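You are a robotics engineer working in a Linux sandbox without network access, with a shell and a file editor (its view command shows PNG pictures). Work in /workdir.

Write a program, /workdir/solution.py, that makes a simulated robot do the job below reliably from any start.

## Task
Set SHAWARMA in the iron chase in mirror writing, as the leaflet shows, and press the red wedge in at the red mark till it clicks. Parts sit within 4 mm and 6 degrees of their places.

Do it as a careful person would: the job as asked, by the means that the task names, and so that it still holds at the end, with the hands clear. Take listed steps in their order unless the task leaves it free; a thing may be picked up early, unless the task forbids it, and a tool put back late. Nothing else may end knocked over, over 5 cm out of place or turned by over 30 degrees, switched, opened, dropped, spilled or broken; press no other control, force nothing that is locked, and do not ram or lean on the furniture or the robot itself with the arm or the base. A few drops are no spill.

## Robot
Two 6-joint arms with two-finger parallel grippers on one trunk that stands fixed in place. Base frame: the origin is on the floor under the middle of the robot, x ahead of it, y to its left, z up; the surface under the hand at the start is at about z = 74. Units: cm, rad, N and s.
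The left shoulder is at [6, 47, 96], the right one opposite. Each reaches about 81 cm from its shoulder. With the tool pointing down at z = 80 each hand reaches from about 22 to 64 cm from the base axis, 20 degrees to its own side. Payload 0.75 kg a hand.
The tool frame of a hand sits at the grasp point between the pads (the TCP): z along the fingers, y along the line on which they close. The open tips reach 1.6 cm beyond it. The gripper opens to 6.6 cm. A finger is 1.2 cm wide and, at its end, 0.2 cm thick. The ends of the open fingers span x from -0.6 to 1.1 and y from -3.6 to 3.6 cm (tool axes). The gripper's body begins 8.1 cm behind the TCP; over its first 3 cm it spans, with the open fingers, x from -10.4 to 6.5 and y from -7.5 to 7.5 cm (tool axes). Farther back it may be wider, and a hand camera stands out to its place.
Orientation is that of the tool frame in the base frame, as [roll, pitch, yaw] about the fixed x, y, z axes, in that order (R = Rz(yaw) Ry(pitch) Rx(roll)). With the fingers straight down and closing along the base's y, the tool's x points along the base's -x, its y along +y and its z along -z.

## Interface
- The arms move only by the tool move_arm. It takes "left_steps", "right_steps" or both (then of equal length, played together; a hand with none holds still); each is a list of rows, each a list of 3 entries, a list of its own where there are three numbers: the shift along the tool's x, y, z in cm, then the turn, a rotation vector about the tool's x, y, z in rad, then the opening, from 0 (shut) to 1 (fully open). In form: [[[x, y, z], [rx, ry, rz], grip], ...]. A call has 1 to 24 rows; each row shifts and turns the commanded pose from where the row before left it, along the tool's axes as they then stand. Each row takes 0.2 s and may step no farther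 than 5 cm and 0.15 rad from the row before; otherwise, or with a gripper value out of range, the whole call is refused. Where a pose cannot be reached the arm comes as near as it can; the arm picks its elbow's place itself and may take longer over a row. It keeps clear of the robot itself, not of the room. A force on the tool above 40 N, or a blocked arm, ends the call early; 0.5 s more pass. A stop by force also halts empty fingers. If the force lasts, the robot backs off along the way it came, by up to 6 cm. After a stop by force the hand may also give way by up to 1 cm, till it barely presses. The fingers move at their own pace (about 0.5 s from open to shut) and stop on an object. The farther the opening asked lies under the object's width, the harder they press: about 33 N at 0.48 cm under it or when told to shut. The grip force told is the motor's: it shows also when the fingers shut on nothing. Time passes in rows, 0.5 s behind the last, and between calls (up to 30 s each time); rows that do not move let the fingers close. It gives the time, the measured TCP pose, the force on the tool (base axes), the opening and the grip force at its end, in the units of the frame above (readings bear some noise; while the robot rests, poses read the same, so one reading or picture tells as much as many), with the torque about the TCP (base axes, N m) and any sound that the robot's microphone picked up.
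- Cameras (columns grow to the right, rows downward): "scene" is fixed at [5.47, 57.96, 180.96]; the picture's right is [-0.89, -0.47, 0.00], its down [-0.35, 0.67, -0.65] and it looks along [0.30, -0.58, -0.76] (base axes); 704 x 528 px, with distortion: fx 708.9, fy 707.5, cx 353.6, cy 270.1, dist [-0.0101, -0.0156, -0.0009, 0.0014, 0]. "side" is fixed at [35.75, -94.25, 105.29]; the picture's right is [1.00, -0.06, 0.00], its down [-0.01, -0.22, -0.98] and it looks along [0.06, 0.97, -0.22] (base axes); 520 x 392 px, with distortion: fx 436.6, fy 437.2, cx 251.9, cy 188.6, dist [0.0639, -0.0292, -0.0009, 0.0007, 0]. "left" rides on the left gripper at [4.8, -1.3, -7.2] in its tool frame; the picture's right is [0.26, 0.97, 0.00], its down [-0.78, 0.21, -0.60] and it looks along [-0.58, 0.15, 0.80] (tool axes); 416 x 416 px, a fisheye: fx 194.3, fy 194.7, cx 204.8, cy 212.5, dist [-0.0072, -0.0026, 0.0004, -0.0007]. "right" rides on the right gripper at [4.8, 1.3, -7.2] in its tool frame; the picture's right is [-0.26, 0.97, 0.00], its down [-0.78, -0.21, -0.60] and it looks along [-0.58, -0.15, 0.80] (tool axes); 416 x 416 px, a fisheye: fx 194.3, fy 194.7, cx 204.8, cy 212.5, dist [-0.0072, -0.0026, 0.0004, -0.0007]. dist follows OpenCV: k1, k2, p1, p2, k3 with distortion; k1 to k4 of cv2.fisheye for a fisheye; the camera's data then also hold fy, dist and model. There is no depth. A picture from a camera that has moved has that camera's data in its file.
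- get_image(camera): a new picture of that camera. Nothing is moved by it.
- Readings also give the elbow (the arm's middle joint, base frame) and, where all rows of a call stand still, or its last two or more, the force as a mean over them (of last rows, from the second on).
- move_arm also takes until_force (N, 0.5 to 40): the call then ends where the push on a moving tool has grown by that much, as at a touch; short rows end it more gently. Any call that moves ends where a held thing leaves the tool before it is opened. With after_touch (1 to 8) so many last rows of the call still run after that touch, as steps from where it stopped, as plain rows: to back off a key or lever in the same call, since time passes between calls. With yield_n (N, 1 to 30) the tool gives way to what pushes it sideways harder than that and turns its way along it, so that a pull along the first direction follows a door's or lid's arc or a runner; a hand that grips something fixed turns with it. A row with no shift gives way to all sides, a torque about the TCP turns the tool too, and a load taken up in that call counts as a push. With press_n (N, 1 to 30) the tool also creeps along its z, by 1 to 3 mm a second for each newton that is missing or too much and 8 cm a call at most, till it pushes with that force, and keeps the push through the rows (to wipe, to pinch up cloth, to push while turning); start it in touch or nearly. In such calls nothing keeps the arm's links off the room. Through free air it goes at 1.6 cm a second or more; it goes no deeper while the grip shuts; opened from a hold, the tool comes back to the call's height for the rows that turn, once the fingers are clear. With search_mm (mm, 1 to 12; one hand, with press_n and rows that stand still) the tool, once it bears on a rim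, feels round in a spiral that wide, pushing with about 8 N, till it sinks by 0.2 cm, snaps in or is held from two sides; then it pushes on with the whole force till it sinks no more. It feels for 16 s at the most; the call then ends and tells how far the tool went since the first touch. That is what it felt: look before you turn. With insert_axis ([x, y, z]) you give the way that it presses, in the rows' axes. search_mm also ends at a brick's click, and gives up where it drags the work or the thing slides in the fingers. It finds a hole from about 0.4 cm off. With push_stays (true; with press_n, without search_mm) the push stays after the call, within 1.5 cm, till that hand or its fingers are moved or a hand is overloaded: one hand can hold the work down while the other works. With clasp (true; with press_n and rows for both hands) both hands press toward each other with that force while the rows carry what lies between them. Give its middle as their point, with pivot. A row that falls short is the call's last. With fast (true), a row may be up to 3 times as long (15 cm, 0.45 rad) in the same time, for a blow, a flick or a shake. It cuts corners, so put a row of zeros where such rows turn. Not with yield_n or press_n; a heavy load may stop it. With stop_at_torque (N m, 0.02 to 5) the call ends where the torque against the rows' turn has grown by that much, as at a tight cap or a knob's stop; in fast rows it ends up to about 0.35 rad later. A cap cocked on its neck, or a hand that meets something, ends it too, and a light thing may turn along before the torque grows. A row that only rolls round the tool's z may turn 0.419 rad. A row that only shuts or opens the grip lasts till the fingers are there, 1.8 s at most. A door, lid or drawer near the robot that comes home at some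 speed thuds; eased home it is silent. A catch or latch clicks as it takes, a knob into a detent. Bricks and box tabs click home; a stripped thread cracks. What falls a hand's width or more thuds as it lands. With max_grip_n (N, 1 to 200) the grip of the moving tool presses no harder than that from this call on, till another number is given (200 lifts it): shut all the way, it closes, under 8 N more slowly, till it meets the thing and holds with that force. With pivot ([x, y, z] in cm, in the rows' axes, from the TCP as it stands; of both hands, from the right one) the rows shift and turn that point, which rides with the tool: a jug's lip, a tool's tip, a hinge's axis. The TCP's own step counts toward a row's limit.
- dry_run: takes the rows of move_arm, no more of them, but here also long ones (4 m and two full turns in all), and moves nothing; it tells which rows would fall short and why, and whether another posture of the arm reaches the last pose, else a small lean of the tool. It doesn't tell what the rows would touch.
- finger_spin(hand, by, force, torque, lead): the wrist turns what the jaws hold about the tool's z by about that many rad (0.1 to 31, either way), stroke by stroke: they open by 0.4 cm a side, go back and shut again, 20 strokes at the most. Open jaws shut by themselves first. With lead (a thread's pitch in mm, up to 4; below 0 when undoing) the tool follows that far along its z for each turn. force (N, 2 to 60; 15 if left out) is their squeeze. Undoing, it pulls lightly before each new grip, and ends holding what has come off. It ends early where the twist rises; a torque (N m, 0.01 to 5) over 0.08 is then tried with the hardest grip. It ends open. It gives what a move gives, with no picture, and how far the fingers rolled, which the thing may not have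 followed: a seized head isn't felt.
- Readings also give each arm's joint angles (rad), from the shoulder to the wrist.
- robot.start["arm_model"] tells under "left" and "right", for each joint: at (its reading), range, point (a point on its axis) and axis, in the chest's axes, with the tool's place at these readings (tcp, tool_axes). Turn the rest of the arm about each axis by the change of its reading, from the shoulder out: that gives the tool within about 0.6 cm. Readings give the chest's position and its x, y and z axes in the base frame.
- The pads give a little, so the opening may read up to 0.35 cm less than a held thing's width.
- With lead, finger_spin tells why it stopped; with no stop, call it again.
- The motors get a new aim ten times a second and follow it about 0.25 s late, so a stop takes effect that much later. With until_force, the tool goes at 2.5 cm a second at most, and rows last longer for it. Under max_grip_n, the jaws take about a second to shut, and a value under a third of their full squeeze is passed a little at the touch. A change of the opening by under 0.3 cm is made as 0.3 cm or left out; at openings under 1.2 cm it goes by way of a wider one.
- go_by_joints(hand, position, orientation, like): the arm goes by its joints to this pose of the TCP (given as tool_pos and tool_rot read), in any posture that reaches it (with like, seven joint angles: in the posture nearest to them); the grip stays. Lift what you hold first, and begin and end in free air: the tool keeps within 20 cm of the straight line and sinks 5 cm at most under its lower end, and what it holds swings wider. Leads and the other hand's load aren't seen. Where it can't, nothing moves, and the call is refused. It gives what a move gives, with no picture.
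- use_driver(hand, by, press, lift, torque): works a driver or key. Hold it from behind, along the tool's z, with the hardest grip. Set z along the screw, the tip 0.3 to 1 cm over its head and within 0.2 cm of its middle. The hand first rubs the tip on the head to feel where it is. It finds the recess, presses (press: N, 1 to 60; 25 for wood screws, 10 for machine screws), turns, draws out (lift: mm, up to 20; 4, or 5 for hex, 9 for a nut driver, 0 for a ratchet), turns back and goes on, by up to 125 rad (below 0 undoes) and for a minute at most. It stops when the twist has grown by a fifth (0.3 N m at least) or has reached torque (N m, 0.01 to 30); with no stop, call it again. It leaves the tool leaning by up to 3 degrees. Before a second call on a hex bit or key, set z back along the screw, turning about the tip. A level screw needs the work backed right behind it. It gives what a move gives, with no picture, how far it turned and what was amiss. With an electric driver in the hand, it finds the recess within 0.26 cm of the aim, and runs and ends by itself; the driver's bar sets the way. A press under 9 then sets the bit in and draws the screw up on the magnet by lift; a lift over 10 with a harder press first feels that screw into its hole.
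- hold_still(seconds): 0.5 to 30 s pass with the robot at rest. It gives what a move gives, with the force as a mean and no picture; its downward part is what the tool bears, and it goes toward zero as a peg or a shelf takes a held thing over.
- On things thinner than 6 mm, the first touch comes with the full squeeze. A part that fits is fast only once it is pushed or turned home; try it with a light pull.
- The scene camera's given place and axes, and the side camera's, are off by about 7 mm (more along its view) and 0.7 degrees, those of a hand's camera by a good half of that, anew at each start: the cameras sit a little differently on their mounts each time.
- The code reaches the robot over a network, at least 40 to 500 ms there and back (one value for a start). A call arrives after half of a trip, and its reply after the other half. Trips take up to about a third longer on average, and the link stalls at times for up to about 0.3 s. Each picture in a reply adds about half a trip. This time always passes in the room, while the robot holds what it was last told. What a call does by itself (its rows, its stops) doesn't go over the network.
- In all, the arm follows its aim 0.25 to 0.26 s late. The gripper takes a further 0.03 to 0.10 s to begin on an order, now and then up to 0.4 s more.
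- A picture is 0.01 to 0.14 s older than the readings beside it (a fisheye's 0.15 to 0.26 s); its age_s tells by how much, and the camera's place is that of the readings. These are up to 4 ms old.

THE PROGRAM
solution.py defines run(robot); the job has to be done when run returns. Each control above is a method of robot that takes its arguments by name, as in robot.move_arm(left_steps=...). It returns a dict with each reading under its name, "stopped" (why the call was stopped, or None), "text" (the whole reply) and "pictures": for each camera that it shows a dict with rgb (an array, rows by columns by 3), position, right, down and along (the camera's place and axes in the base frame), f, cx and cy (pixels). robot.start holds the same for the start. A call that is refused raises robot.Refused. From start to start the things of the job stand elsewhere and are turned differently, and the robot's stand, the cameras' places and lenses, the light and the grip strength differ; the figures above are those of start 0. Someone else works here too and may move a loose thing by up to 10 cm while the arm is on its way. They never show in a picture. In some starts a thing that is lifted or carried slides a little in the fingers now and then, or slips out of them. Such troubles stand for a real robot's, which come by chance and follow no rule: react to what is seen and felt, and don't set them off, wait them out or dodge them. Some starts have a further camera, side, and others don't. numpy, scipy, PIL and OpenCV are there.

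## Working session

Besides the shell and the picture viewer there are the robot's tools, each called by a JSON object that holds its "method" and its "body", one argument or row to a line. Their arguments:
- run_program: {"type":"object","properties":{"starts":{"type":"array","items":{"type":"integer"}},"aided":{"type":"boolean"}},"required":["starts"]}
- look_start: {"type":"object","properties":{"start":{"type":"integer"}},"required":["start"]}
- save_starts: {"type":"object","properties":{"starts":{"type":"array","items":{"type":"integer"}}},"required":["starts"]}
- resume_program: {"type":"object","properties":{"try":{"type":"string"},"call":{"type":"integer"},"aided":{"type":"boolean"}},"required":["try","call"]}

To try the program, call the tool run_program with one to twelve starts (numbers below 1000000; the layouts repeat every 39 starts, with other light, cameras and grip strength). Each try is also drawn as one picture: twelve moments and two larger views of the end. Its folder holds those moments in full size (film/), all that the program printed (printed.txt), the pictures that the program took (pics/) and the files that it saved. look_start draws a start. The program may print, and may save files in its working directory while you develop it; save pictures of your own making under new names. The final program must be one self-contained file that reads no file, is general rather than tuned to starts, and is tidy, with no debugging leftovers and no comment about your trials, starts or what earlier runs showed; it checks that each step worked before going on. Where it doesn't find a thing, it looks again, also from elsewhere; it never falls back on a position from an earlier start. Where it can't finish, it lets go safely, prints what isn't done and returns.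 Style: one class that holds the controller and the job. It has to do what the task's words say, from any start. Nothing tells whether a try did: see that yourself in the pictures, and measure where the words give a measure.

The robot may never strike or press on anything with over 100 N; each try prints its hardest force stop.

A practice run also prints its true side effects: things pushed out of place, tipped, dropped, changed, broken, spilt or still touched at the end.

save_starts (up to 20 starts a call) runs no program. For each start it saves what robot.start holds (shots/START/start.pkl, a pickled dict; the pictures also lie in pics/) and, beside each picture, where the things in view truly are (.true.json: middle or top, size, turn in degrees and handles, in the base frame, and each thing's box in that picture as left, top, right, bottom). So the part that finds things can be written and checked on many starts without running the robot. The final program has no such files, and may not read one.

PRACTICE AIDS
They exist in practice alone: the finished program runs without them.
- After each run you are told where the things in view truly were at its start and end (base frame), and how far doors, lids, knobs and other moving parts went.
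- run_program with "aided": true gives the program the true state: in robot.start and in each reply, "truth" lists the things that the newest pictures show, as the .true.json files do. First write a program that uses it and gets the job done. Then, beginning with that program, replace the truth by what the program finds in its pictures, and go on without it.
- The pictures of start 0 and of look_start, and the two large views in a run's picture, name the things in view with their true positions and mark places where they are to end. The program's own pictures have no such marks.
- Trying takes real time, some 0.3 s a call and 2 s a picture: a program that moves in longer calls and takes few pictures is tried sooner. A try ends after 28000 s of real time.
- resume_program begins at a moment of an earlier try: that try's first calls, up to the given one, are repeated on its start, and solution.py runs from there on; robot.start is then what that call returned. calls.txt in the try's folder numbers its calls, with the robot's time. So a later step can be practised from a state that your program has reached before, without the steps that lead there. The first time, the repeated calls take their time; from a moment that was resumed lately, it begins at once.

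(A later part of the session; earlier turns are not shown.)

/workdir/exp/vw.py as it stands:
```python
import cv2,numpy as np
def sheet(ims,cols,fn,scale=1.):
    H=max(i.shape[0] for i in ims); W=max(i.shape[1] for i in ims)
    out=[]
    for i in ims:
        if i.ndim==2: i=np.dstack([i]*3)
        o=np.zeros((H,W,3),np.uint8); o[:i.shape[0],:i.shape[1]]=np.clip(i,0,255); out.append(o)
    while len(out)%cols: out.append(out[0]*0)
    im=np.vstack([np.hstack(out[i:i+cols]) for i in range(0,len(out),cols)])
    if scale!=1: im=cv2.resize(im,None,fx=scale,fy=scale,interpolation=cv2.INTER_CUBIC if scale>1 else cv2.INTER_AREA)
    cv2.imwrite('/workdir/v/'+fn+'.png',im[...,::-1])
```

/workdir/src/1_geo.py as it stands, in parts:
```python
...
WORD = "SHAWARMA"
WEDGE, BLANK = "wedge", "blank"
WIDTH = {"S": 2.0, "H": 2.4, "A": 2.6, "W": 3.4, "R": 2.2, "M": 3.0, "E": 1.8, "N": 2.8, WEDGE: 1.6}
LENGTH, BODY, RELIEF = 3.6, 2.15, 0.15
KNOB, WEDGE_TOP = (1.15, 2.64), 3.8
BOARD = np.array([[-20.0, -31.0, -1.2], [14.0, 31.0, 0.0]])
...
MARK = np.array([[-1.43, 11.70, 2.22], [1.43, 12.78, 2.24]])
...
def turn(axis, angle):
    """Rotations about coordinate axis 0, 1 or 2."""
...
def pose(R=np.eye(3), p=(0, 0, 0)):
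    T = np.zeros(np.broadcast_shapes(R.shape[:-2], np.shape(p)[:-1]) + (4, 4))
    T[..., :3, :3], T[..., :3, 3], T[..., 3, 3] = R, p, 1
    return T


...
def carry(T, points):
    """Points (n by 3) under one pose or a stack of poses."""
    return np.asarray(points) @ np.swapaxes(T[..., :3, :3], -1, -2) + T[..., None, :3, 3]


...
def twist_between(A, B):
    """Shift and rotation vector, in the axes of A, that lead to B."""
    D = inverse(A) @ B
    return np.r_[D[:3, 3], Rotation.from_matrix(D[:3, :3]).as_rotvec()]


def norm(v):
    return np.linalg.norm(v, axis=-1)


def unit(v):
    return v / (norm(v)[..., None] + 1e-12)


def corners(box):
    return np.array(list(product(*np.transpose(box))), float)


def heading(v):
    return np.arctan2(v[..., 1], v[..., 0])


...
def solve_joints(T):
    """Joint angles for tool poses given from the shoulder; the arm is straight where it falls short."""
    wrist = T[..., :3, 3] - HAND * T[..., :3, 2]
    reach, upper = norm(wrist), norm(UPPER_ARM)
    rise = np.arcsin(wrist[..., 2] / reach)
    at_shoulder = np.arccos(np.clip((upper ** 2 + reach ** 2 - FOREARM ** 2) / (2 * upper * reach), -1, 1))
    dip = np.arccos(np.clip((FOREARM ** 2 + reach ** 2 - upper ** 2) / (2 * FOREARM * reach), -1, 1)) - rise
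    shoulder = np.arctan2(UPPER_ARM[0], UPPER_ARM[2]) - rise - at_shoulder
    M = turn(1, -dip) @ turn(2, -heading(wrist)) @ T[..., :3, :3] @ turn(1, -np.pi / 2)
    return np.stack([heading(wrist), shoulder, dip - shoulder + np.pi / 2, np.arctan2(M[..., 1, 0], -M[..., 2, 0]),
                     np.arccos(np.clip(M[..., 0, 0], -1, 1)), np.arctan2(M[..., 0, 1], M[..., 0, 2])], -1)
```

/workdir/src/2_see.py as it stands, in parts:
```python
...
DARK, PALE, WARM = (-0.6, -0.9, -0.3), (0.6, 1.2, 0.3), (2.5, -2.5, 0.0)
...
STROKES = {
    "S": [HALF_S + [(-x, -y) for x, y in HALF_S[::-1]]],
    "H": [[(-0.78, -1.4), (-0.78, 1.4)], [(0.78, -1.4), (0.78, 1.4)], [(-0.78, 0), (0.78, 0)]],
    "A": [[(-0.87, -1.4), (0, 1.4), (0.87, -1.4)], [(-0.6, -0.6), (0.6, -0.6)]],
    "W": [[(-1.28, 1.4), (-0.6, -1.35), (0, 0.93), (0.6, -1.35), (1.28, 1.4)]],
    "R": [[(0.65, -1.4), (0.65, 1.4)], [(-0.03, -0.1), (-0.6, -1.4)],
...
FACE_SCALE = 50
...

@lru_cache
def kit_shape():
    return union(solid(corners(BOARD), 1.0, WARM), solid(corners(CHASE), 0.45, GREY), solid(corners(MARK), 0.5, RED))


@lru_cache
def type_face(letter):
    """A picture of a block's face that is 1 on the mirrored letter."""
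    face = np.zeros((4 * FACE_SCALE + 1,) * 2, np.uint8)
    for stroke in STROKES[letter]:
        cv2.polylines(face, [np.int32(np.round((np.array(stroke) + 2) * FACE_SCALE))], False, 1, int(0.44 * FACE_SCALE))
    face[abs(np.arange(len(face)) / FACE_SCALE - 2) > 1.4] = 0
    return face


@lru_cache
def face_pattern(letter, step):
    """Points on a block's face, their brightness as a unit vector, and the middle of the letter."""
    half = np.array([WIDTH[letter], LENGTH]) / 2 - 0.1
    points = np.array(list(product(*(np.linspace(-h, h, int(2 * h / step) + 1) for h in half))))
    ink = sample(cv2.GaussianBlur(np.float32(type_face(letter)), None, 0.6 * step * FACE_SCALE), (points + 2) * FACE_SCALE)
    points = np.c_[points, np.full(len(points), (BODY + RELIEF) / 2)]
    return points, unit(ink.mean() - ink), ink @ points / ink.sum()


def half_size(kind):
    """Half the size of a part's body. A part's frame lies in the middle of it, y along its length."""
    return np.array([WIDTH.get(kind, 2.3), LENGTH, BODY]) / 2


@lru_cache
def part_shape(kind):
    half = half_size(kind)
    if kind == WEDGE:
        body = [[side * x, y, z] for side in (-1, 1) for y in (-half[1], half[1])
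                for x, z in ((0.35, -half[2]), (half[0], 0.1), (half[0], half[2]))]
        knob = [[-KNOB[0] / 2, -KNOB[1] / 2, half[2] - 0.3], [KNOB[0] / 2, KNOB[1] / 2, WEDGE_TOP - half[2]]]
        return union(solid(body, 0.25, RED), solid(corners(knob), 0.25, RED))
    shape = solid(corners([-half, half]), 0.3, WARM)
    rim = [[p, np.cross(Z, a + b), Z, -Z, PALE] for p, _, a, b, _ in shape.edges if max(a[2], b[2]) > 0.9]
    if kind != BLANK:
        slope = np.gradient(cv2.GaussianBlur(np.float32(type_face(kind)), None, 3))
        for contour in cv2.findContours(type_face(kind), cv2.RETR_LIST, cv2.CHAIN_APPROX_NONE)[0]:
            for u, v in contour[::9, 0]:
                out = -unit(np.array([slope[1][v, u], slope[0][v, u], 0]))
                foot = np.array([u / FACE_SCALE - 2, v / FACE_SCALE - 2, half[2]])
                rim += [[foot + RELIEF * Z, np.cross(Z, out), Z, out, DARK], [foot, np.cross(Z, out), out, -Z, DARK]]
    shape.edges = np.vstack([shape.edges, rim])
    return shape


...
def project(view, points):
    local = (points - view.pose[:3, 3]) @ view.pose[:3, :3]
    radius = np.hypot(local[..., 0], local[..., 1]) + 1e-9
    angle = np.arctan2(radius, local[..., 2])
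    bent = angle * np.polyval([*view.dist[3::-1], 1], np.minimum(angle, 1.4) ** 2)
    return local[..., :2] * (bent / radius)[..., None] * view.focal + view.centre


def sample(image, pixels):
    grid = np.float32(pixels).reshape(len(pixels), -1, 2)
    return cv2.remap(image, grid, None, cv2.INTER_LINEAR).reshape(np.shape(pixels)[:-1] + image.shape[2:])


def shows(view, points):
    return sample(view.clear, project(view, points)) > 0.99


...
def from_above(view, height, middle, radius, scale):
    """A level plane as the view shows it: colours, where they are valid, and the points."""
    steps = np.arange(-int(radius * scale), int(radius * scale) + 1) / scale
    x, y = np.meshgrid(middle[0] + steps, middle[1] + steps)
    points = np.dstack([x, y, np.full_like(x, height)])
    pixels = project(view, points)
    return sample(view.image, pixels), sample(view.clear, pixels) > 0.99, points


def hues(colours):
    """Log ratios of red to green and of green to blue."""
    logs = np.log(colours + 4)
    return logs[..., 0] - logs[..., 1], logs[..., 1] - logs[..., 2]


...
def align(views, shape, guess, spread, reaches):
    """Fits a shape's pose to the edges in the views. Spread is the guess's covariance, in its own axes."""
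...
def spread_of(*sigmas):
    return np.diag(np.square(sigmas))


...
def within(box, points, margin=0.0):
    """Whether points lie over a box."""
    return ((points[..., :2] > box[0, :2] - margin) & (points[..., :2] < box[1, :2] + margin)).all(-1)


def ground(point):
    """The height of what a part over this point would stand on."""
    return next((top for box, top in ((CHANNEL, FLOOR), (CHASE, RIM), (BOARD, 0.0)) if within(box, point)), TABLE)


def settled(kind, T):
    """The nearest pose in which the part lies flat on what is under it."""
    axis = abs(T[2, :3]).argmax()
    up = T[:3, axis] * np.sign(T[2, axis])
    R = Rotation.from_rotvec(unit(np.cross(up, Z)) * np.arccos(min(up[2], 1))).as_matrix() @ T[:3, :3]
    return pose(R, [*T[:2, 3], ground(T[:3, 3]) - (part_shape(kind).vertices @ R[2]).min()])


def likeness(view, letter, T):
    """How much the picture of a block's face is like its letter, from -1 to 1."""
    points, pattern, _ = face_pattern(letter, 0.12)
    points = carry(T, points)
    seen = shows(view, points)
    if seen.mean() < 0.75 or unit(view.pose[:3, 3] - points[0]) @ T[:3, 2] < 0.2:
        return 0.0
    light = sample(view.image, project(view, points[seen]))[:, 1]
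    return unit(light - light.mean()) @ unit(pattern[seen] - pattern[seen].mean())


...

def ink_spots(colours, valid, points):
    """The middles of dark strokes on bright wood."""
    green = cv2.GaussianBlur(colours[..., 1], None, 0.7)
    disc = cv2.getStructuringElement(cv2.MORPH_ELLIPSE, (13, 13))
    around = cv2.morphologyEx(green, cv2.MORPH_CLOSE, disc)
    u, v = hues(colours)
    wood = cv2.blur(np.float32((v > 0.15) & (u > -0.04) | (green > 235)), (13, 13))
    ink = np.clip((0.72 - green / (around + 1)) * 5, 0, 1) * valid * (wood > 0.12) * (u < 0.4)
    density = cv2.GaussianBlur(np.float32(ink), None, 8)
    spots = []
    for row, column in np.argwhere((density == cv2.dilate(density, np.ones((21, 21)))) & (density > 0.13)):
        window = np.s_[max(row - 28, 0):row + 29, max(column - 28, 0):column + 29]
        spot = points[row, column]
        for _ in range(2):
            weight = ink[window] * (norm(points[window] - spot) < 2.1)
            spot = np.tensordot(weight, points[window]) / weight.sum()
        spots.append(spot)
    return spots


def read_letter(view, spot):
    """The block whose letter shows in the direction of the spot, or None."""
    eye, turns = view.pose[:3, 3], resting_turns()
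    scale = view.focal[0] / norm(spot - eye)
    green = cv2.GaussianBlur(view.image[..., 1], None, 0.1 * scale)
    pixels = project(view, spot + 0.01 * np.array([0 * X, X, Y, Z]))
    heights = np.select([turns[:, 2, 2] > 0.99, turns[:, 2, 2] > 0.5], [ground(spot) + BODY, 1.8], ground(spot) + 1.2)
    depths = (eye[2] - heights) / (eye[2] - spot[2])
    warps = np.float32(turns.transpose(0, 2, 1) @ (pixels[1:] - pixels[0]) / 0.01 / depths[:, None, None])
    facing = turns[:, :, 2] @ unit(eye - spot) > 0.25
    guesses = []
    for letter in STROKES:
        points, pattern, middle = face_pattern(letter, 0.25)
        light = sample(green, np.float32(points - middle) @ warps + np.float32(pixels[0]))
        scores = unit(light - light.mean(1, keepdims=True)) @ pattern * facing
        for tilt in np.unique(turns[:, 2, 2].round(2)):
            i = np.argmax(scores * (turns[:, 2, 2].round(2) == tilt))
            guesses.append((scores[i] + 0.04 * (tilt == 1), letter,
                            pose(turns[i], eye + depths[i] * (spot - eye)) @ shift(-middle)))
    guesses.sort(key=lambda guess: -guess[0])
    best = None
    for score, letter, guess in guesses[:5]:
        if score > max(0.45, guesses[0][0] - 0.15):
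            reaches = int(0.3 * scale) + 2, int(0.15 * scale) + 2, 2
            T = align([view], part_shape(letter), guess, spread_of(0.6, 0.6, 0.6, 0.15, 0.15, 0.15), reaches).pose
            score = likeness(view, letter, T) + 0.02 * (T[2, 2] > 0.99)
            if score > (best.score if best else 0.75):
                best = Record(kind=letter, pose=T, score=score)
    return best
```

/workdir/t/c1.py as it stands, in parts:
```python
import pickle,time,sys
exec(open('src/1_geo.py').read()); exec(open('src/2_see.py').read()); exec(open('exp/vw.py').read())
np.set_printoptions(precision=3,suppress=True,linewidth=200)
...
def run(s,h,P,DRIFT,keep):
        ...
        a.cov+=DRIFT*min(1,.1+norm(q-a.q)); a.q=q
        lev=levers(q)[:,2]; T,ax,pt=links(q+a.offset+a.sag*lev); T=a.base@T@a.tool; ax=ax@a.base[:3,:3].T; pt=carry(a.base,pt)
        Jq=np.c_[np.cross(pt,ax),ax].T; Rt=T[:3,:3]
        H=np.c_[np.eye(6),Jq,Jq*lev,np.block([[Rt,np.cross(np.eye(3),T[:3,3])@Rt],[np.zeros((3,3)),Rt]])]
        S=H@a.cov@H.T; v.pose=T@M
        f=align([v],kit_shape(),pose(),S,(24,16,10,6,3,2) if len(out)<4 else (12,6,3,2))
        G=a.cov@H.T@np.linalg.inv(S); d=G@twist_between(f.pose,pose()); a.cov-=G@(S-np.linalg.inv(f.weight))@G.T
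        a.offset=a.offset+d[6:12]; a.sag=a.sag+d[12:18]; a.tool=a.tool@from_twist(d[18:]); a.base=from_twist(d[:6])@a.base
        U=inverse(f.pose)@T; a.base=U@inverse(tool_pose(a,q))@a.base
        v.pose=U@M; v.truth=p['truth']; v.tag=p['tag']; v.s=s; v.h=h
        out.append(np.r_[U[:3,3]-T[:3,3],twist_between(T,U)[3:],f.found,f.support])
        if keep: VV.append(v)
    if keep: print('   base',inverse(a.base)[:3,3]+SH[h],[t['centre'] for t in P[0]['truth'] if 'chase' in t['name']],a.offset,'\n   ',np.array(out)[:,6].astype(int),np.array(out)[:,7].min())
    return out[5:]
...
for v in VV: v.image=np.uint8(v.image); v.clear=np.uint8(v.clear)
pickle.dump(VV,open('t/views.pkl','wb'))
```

```bash
cd /workdir; sed -i 's/np.arctan2(UPPER_ARM\[0\], UPPER_ARM\[2\])/np.arctan2(UPPER_ARM[2], UPPER_ARM[0])/' src/1_geo.py
sed -i 's/a.base=U@inverse(tool_pose(a,q))@a.base/a.base=from_twist(twist_between(inverse(U),inverse(tool_pose(a,q))))@a.base/' t/c1.py; python t/c1.py
```

```text
9 left mount 0.958904109589041 [-0.006 -0.007  0.03   0.     0.001  0.001]
   kit [38.677 -2.511 75.2  ] 6.661338147750939e-16 0.34432566
   base [38.743 -3.186 75.183] [[38.5, -3.0, 76.3]] [ 0.009 -0.003  0.007 -0.03  -0.017  0.022] 
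    [112 124 193 185 217 220 230 233 211 138 161 136 154 120 189 194 169 178 118 243 218 142  58 203 107  92 194  85  94  39 119] 0.851063829787234
9 right mount 0.9452054794520548 [-0.032  0.022  0.005  0.003  0.003 -0.   ]
   kit [39.518 -3.548 75.2  ] 6.661338147750939e-16 0.33254334
   base [38.354 -2.744 75.023] [[38.5, -3.0, 76.3]] [-0.013  0.003  0.006  0.044  0.001 -0.039] 
    [108 102 179 185 192 146 115 172 171 215 207 219 211 187 214  74  97  59 238  35  30 243 139  81  81  58  44 177 152 181 233] 0.7326732673267327
27 left mount 0.9315068493150684 [-0.012  0.053 -0.017  0.006  0.002  0.002]
   kit [27.499 40.899 75.2  ] 0.7000000000000013 0.19864881
   base [25.838 41.668 75.338] [[43.5, 2.0, 76.3]] [-0.01  -0.002  0.007  0.001  0.023 -0.009] 
    [ 8  4  2  8  0  1  0  0  0  9  8  9  3  6  8  1  3  3  0  5  7  4  6  2  1  1  3  3  2  0 23 27 14  2  1  1  2] 0.0
27 right mount 0.958904109589041 [-0.029 -0.015  0.007 -0.001  0.003  0.001]
   kit [42.321  1.069 75.2  ] 0.10000000000000075 0.32518914
   base [42.055  3.324 74.796] [[43.5, 2.0, 76.3]] [ 0.003 -0.003  0.014  0.078 -0.006 -0.002] 
    [103 114 198 171 222 122 166 118 160 221 188 167 214 220 231 133  44  62  42  32  16 150  87  84 220  50  33  90] 0.6918238993710691
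37 left mount 0.9863013698630136 [-0.007 -0.015 -0.009 -0.001  0.001  0.001]
   kit [48.182 -3.922 75.2  ] 6.661338147750939e-16 0.32249424
   base [48.542 -2.901 75.63 ] [[48.5, -3.0, 76.3]] [-0.012 -0.011  0.005  0.037  0.005 -0.027] 
    [ 91 103 190 189 217 223 212 224 185 132 139 116 176 188 223  84  71 207 125  90  25 210  93 185 155 147 115  55  86  44 300  37  22 120] 0.7213114754098361
37 right mount 0.9863013698630136 [-0.017  0.042 -0.043  0.004  0.003  0.002]
   kit [50.279 -2.864 75.2  ] -0.04999999999999938 0.24601097
   base [49.232 -4.117 75.315] [[48.5, -3.0, 76.3]] [-0.028 -0.013  0.016 -0.002  0.017 -0.033] 
    [ 67  83 174 142 121 149 128 124 106 221 173 209 190 160 174  49 158  68 141  81  78 170  76  61 233  34  35 151 171 152 183] 0.5777777777777777
38 left mount 0.958904109589041 [-0.036 -0.013  0.015 -0.001  0.005  0.001]
   kit [44.041 -8.289 75.2  ] 6.661338147750939e-16 0.2635879
   base [43.289 -8.278 75.585] [[43.5, -8.0, 76.3]] [ 0.003 -0.018  0.01  -0.02   0.008  0.007] 
    [ 88  96 180 164 243 222 230 164 186 114 168 184 197 100 148  97  30  90 233  75  67  27  31 242 107  21  22  86  47  36  94] 0.8076923076923077
38 right mount 0.8904109589041096 [ 0.007 -0.016  0.006 -0.002 -0.001 -0.   ]
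   kit [45.72  -7.807 75.2  ] -0.09999999999999942 0.2621101
   base [44.088 -9.162 74.968] [[43.5, -8.0, 76.3]] [-0.009  0.007  0.001 -0.059  0.013 -0.007] 
    [ 95  77 152 169 137 167 181 138 156 169 228 224 205 180 208 102  81 185  47  48  73 205  41  38 237  80  81 118 106 104 180 171 130 216] 0.7375886524822695
0 left mount 0.9726027397260274 [-0.051  0.021 -0.011  0.003  0.005 -0.   ]
   kit [53.642 -7.421 75.2  ] 6.661338147750939e-16 0.2913808
   base [54.505 -8.185 75.74 ] [[53.5, -8.0, 76.3]] [-0.002 -0.007 -0.01   0.001 -0.02   0.001] 
    [107 124 153 207 103 213 150 200 173 133 166 205 155 196 206 246 142  70 128  91 101 276  61  27 122] 0.856353591160221
0 right mount 0.9863013698630136 [-0.007  0.003 -0.014  0.     0.001 -0.   ]
   kit [ 55.6   -11.198  75.2  ] -0.04999999999999938 0.2659286
   base [ 53.329 -13.098  75.651] [[53.5, -8.0, 76.3]] [-0.016 -0.006  0.004 -0.008  0.056 -0.014] 
    [ 74  48 141 111 102 128 123 126  75 141 138 110 121  97 131  60  48  70 168  13  10 120 110 103  93  66 145 164   9   7  27  62  38 171  24  19 105 123 127 162] 0.22580645161290322
34 left mount 0.9726027397260274 [ 0.004 -0.006  0.013  0.    -0.    -0.   ]
   kit [43.7  -7.51 75.2 ] 6.661338147750939e-16 0.31251815
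   base [44.164 -7.993 75.891] [[43.5, -8.0, 76.3]] [ 0.01  -0.022  0.004 -0.018 -0.001  0.007] 
    [104 114 208 187 163 228 224 211 145 170 137 232 122 218 221 116  76  76  48 255  28 227  89  91  56  78 105 198] 0.6386554621848739
34 right mount 0.958904109589041 [ 0.015 -0.032  0.038 -0.002 -0.002 -0.   ]
   kit [42.33  -7.979 75.2  ] 0.05000000000000071 0.26141486
   base [43.233 -7.268 75.519] [[43.5, -8.0, 76.3]] [ 0.002 -0.009 -0.     0.04  -0.004  0.024] 
    [101 101 177 172 148 163 161 131 182 203 159 203 220 178 211 247  64  46 215 206 126  55 118  99 179 157  93 217 151 143  60 131 120 192 189 151 205] 0.6301369863013698
0 0.03 0.002 246 [  0.021   0.018   0.017   0.001   0.001   0.001 229.4     1.352] [  0.061   0.066   0.043   0.002   0.002   0.002 240.6     0.984] 7.472453832626343
0 0.015 0.001 245 [  0.015   0.012   0.012   0.001   0.001   0.    229.4     1.351] [  0.048   0.052   0.029   0.001   0.002   0.001 242.04    0.984] 5.759947061538696
0.0005 0.015 0.001 246 [  0.021   0.018   0.019   0.001   0.001   0.001 228.66    1.353] [  0.068   0.06    0.054   0.002   0.002   0.001 242.65    0.984] 5.7518470287323
0 0.005 0.0003 244 [  0.009   0.007   0.007   0.      0.      0.    228.66    1.349] [  0.044   0.042   0.022   0.001   0.001   0.001 241.13    0.982] 5.749319314956665
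```

```bash
cd /workdir; cat > t/c2.py <<'E'
import pickle,time,sys
exec(open('src/1_geo.py').read()); exec(open('src/2_see.py').read()); exec(open('exp/vw.py').read())
np.set_printoptions(precision=3,suppress=True,linewidth=200)
VV=[v for v in pickle.load(open('t/views.pkl','rb')) if (v.s,v.h) not in((27,'left'),(0,'right'))]
res=[];bad=[];t0=time.time();n=0;ns=0
def crop(v,p,txt):
    u,w=project(v,p).astype(int); im=np.pad(v.image,((40,40),(40,40),(0,0)))[w:w+80,u:u+80]; im=cv2.resize(im,(200,200),interpolation=cv2.INTER_CUBIC).clip(0,255).astype(np.uint8)
    cv2.putText(im,txt,(2,14),0,.45,(255,255,255),1); bad.append(im)
for v in VV[::2]:
    v.image=np.float32(v.image); v.clear=np.float32(v.clear); n+=1
    K={9:(38.5,-3),27:(43.5,2),37:(48.5,-3),38:(43.5,-8),0:(53.5,-8),34:(43.5,-8)}[v.s]; K=np.array([*K,75.2])
    eye=v.pose[:3,3]; h=eye[2]-2
    c,val,pts=from_above(v,2,eye,min(1.5*h,32),10); val&=within(BOARD,pts,9)
    sp=ink_spots(c,val,pts); ns+=len(sp)
    D=[d for d in (read_letter(v,s) for s in sp) if d]
    tr=[t for t in v.truth if 'block' in t['name']]
    for t in tr:
        p=np.array(t['centre'])-K; L=t['name'][7].upper(); m=[d for d in D if norm(d.pose[:3,3]-p)<2]
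        for d in m: d.used=1
        good=norm((p-eye)[:2])<1.1*h and shows(v,p+corners([[-2,-2,0],[2,2,1.2]])).all()
        if m:
            d=m[0]; e=d.pose[:3,3]-p; tilt=np.degrees(np.arccos(d.pose[2,2])); ye=(np.degrees(heading(d.pose[:3,0]))-t['yaw']+90)%180-90 if L in 'SHN' else (np.degrees(heading(d.pose[:3,0]))-t['yaw']+180)%360-180
            if t['tilt']: ye=0
            if d.kind!=L or abs(tilt-t['tilt'])>8 or abs(ye)>5: crop(v,p,f'{L}>{d.kind} {d.score:.2f} t{tilt:.0f}/{t["tilt"]} y{ye:.0f}')
            else: res.append([*e,tilt-t['tilt'],ye,d.score,norm(p-eye),t['tilt']])
        elif good: crop(v,p,f'miss {L} t{t["tilt"]} '+str(min(norm(unit(s-eye)-unit(p+Z-eye))*norm(p-eye) for s in sp+[Z*99]).round(1)))
    for d in D:
        if not hasattr(d,'used'): crop(v,d.pose[:3,3],f'false {d.kind} {d.score:.2f} z{d.pose[2,3]:.1f}')
    v.image=v.clear=0
res=np.array(res); print(n,ns,len(res),len(bad),(time.time()-t0)/n)
for k in (res[:,6]<17,res[:,6]>=17,res[:,7]>0): print(k.sum(),np.percentile(res[k],[0,5,50,95,100],axis=0))
sheet(bad[:54],9,'s')
E
python t/c2.py
```

```text
155 512 276 34 0.09986167723132718
69 [[-0.255 -0.163 -0.205  0.195 -0.989  0.798 12.288  0.   ]
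 [-0.118 -0.088 -0.108  0.373 -0.777  0.899 12.76   0.   ]
 [-0.009  0.026  0.071  1.545  0.04   0.968 15.086  0.   ]
 [ 0.075  0.101  0.258  4.735  0.98   0.993 16.794  0.   ]
 [ 0.152  0.322  0.369  6.18   1.612  0.997 16.962  0.   ]]
207 [[-0.334 -0.424 -0.383 -1.901 -4.224  0.833 17.04   0.   ]
 [-0.119 -0.159 -0.196  0.445 -1.751  0.877 17.58   0.   ]
 [ 0.008 -0.     0.035  1.53  -0.035  0.965 22.927  0.   ]
 [ 0.169  0.112  0.223  4.192  1.298  0.998 33.082  0.   ]
 [ 0.321  0.292  0.351  5.939  3.299  1.008 39.523 26.   ]]
2 [[-0.001  0.021 -0.189 -1.901  0.     0.971 24.245 26.   ]
 [ 0.001  0.022 -0.186 -1.839  0.     0.972 24.269 26.   ]
 [ 0.018  0.029 -0.159 -1.282  0.     0.977 24.478 26.   ]
 [ 0.036  0.037 -0.131 -0.725  0.     0.982 24.686 26.   ]
 [ 0.037  0.038 -0.128 -0.663  0.     0.983 24.71  26.   ]]
```

View /workdir/v/s.png

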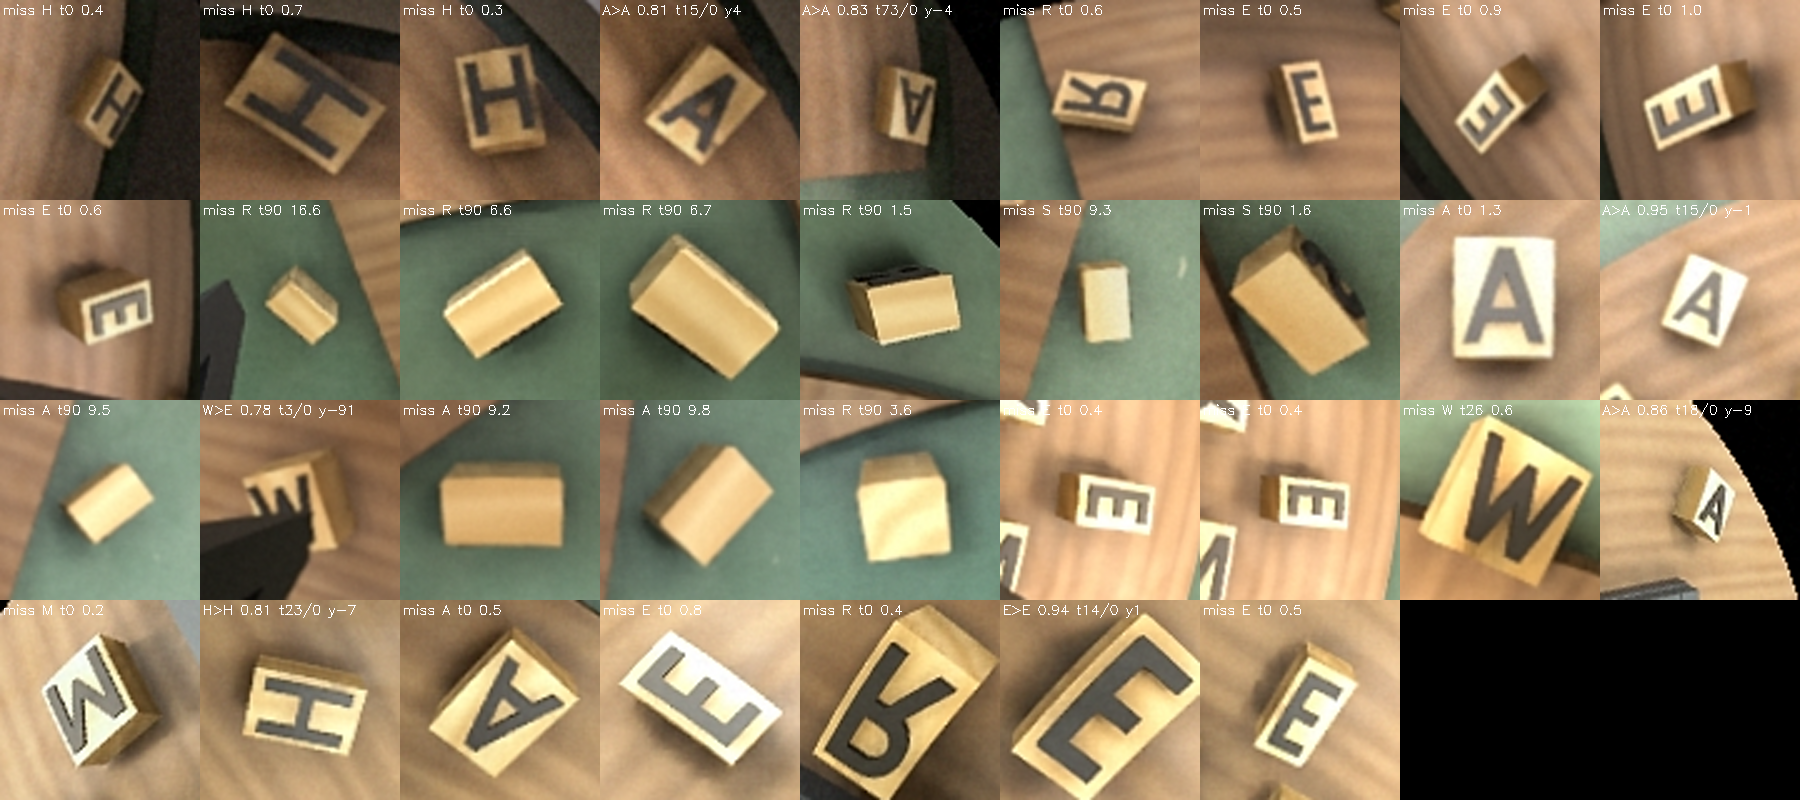

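```bash
cd /workdir; python - <<'E'
import re
s=open('src/2_see.py').read()
i=s.index('@lru_cache\ndef face_pattern'); j=s.index('def half_size')
s=s[:i]+'''def face_pattern(letter, points, blur):
    """The ink at points of a block's face, and which of the points lie on the face."""
    ink = sample(cv2.GaussianBlur(np.float32(type_face(letter)), None, blur * FACE_SCALE), (points + 2) * FACE_SCALE)
    return ink, (abs(points) < half_size(letter)[:2] - 0.05).all(-1)


'''+s[j:]
s=s.replace('WIDTH.get(kind, 2.3)','WIDTH[kind]')
s=s.replace('''    rim = [[p, np.cross(Z, a + b), Z, -Z, PALE] for p, _, a, b, _ in shape.edges if max(a[2], b[2]) > 0.9]
    if kind != BLANK:
''','''    rim = [[point, np.cross(face, a + b), face, -face, PALE]
           for point, _, a, b, _ in shape.edges for face in (a, b) if face[2] > 0.9 or kind in BLANKS]
    if kind in STROKES:
''')
s=s.replace('''    steps = np.arange(-int(radius * scale), int(radius * scale) + 1) / scale
    x, y = np.meshgrid(middle[0] + steps, middle[1] + steps)
    points = np.dstack([x, y, np.full_like(x, height)])
''','''    points = square(int(radius * scale), 1 / scale) + [middle[0], middle[1], height]
''')
i=s.index('def likeness'); j=s.index('def ink_spots')
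s=s[:i]+'''def likeness(views, letter, T):
    """How much a block's face is like its letter, up to 1, in the views that show it; else None."""
    points = square(15, 0.12).reshape(-1, 3)
    ink, on_face = face_pattern(letter, points[:, :2], 0.07)
    ink, points = ink[on_face], carry(T, points[on_face] + Z * (BODY + RELIEF) / 2)
    scores = []
    for view in views:
        seen, facing = shows(view, points), unit(view.pose[:3, 3] - points.mean(0)) @ T[:3, 2]
        if seen.mean() > 0.85 and facing > 0.3:
            light = sample(view.image, project(view, points[seen]))[:, 1]
            scores.append((unit(light - light.mean()) @ unit(ink[seen].mean() - ink[seen]), facing))
    return np.average([s for s, _ in scores], weights=[w for _, w in scores]) if scores else None


def track(views, kind, guess, play=0.5, swing=0.15):
    """The part that fits the views best near the guess, with a score from 0 to 1."""
    scale = views[-1].focal[0] / norm(guess[:3, 3] - views[-1].pose[:3, 3])
    reaches = int(0.7 * play * scale) + 2, int(0.3 * play * scale) + 2, 2, 2
    fit = align(views, part_shape(kind), guess, spread_of(*[play] * 3, *[swing] * 3), reaches)
    score = likeness(views, kind, fit.pose) if kind in STROKES else fit.support * (1 if kind == WEDGE else 1.5)
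    off = twist_between(fit.pose, settled(kind, fit.pose))
    flat = norm(off[:3]) < 0.45 and norm(off[3:]) < 0.14
    return Record(kind=kind, pose=fit.pose, score=score or 0.0, flat=flat, scale=scale, support=fit.support)


def best_of(parts):
    return max((p for p in parts if p.score > 0.78), key=lambda p: p.score + 0.03 * p.flat, default=None)


'''+s[j:]
i=s.index('def read_letter')
s=s[:i]+'''@lru_cache
def letter_bank():
    """Every letter at every turn as a small pattern, with the mask of its face."""
    spins = np.arange(36) * np.pi / 18
    points = square(12, 0.2).reshape(-1, 3) @ turn(2, spins)
    ink, masks = map(np.vstack, zip(*(face_pattern(letter, points[..., :2], 0.13) for letter in STROKES)))
    patterns = unit(masks * ((ink * masks).sum(1, keepdims=True) / masks.sum(1, keepdims=True) - ink))
    return list(product(STROKES, spins)), np.float32(patterns.T), np.float32(masks.T)


def read_letter(views, spot):
    """The block, flat, leaning or on its side, whose letter the last view shows toward the spot; or None."""
    view, (names, patterns, masks) = views[-1], letter_bank()
    eye, guesses = view.pose[:3, 3], []
    green = cv2.GaussianBlur(view.image[..., 1], None, 0.1 * view.focal[0] / norm(spot - eye))
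    for tilt, ways, rise in ((0, 1, BODY), (0.5, 6, 2.6), (1.05, 8, 2.0), (np.pi / 2, 16, 1.2)):
        middle = spot + (eye - spot) * (ground(spot) + rise - spot[2]) / (eye - spot)[2]
        for R in turn(2, np.arange(ways) * 2 * np.pi / ways) @ turn(1, tilt):
            if R[:, 2] @ unit(eye - spot) > 0.3:
                patch = sample(green, project(view, square(17, 0.2) @ R.T + middle))
                windows = np.lib.stride_tricks.sliding_window_view(patch - patch.mean(), (25, 25)).reshape(121, -1)
                variation = windows ** 2 @ masks - (windows @ masks) ** 2 / masks.sum(0)
                scores = windows @ patterns / np.sqrt(variation + 30 * masks.sum(0))
                for first in range(0, len(names), 36):
                    at, i = np.unravel_index(scores[:, first:first + 36].argmax(), (121, 36))
                    letter, spin = names[first + i]
                    on_plane = pose(turn(2, spin), square(5, 0.2).reshape(-1, 3)[at] - Z * (BODY + RELIEF) / 2)
                    guesses.append((scores[at, first + i] - 0.03 * tilt, letter, pose(R, middle) @ on_plane))
    guesses.sort(key=lambda guess: -guess[0])
    return best_of(track(views, letter, T) for score, letter, T in guesses[:6] if score > max(0.62, guesses[0][0] - 0.12))


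def patches(mask, points):
    """The outlines of those patches in a mask, seen from above at 10 px a cm, that have a part's size."""
    mask = cv2.morphologyEx(np.uint8(mask), cv2.MORPH_OPEN, np.ones((7, 7)))
    contours = cv2.findContours(mask, cv2.RETR_EXTERNAL, cv2.CHAIN_APPROX_SIMPLE)[0]
    return [points[c[:, 0, 1], c[:, 0, 0]] for c in contours
            if 300 < cv2.contourArea(c) < 2500 and cv2.minEnclosingCircle(c)[1] < 42]


def red_patches(colours, valid, points):
    u, v = hues(colours)
    return patches((u - 0.6 * v > 0.22) & valid & ~within(MARK, points, 0.3), points)


def pale_patches(colours, valid, points, eye):
    """Bare wood: warm on the green table, or brighter than the board around it."""
    u, v = hues(colours)
    green = cv2.GaussianBlur(colours[..., 1], None, 1)
    bright = green > 1.22 * cv2.morphologyEx(green, cv2.MORPH_OPEN, np.ones((49, 49)))
    on_board = within(BOARD, eye + (points - eye) * eye[2] / (eye[2] - points[..., 2:]), 0.5)
    return patches(valid & (u > -0.03) & (u < 0.4) & ((v > 0.15) | (green > 235)) & (bright | ~on_board), points)


def fit_patch(views, kinds, patch):
    """The part of one of these kinds whose silhouette the last view shows as the patch; or None."""
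    eye, guesses = views[-1].pose[:3, 3], []
    ways = turn(2, np.arange(24) * np.pi / 12)
    tips = [turn(1, a) @ turn(0, b) for a in np.arange(6) * np.pi / 8 for b in (0, 0.4, np.pi / 2)]
    turns = (ways[:, None] @ np.array(tips)).reshape(-1, 3, 3)
    extent = (patch @ ways[:, :, 0].T).max(0)
    for kind in kinds:
        vertices = part_shape(kind).vertices @ turns.transpose(0, 2, 1)
        middle = patch.mean(0) * [1, 1, 0] + (ground(patch.mean(0)) - vertices[..., 2].min(1))[:, None] * Z
        for _ in range(3):
            rays = vertices + middle[:, None] - eye
            miss = extent - ((eye + rays * (patch[0, 2] - eye[2]) / rays[..., 2:]) @ ways[:, :, 0].T).max(1)
            middle = middle + miss @ ways[:, :, 0] / 12
        errors = norm(miss) - 0.15 * (abs(turns[:, 2]).max(1) > 0.999)
        guesses += [(errors[i], kind, pose(turns[i], middle[i])) for i in np.argsort(errors)[:16 // len(kinds)]]
    return best_of(track(views, kind, T) for error, kind, T in guesses if error < 1.6)


def find_parts(views, blanks):
    """The parts that the last view shows, fitted to all the views. Blanks are blocks whose letter is hidden."""
    eye = views[-1].pose[:3, 3]
    colours, valid, points = from_above(views[-1], BODY, eye, min(1.4 * (eye[2] - BODY), 30), 10)
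    valid &= within(BOARD, points, 12)
    parts = [read_letter(views, spot) for spot in ink_spots(colours, valid, points)]
    parts += [fit_patch(views, [WEDGE], patch) for patch in red_patches(colours, valid, points)]
    parts = sorted(filter(None, parts), key=lambda part: -part.score)
    for patch in pale_patches(colours, valid, points, eye) if blanks else []:
        if all(norm(patch.mean(0) - part.pose[:3, 3]) > 3 for part in parts):
            parts += filter(None, [fit_patch(views, BLANKS, patch)])
    return [part for i, part in enumerate(parts) if all(apart(part, other) > 1.6 for other in parts[:i])]


def apart(part, other):
    return norm(part.pose[:3, 3] - other.pose[:3, 3])
'''
open('src/2_see.py','w').write(s)
g=open('src/1_geo.py').read()
g=g.replace('''WEDGE, BLANK = "wedge", "blank"
WIDTH = {"S": 2.0, "H": 2.4, "A": 2.6, "W": 3.4, "R": 2.2, "M": 3.0, "E": 1.8, "N": 2.8, WEDGE: 1.6}
''','''WEDGE, BLANKS = "wedge", {"narrow block": 2.15, "middling block": 2.6, "wide block": 3.2}
WIDTH = {"S": 2.0, "H": 2.4, "A": 2.6, "W": 3.4, "R": 2.2, "M": 3.0, "E": 1.8, "N": 2.8, WEDGE: 1.6, **BLANKS}
''').replace('''def heading(v):''','''def square(count, step):
    """A level grid of points, count steps to each side of the origin."""
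    x, y = np.meshgrid(*[np.arange(-count, count + 1) * step] * 2)
    return np.dstack([x, y, 0 * x])


def heading(v):''')
open('src/1_geo.py','w').write(g)
t=open('t/c2.py').read()
t=t.replace("D=[d for d in (read_letter(v,s) for s in sp) if d]","D=find_parts([v],True)").replace("if 'block' in t['name']]","if 'block' in t['name'] or 'wedge' in t['name']]")
t=t.replace("L=t['name'][7].upper();","L=t['name'][7].upper() if 'block' in t['name'] else WEDGE;").replace("e=d.pose[:3,3]-p;","e=d.pose[:3,3]+d.pose[:3,2]*(.825 if L==WEDGE else .075)-p;").replace("if L in 'SHN'","if L in ('S','H','N',WEDGE)").replace("f'{L}>{d.kind} ","f'{L[:2]}>{d.kind[:2]} ")
open('t/c2.py','w').write(t)
E
python t/c2.py
```

```text
155 512 310 26 0.37693924442414317
81 [[-0.182 -0.151 -0.084 -2.329 -1.251  0.791 10.478  0.   ]
 [-0.106 -0.09   0.005  0.488 -0.903  0.862 12.56   0.   ]
 [-0.004  0.018  0.123  2.017  0.045  0.945 14.847  0.   ]
 [ 0.066  0.136  0.334  6.289  1.296  0.975 16.82   0.   ]
 [ 0.109  0.201  0.362  7.67   2.113  0.98  16.962 90.   ]]
229 [[-0.199 -0.364 -0.291 -2.248 -3.772  0.805 17.04   0.   ]
 [-0.101 -0.176 -0.143  0.433 -1.751  0.847 17.502  0.   ]
 [ 0.003 -0.002  0.087  1.75  -0.051  0.941 22.446  0.   ]
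 [ 0.154  0.119  0.278  5.166  1.303  0.978 33.022  0.   ]
 [ 0.28   0.259  0.49   7.64   3.241  0.989 39.523 90.   ]]
7 [[ 0.001 -0.174 -0.21  -2.329  0.     0.818 14.073 26.   ]
 [ 0.005 -0.167 -0.193 -2.326  0.     0.827 14.102 26.   ]
 [ 0.061  0.046 -0.084 -2.167  0.     0.875 21.035 68.   ]
 [ 0.209  0.076  0.013  0.412  0.     0.979 31.315 90.   ]
 [ 0.262  0.079  0.03   0.673  0.     0.982 34.146 90.   ]]
```

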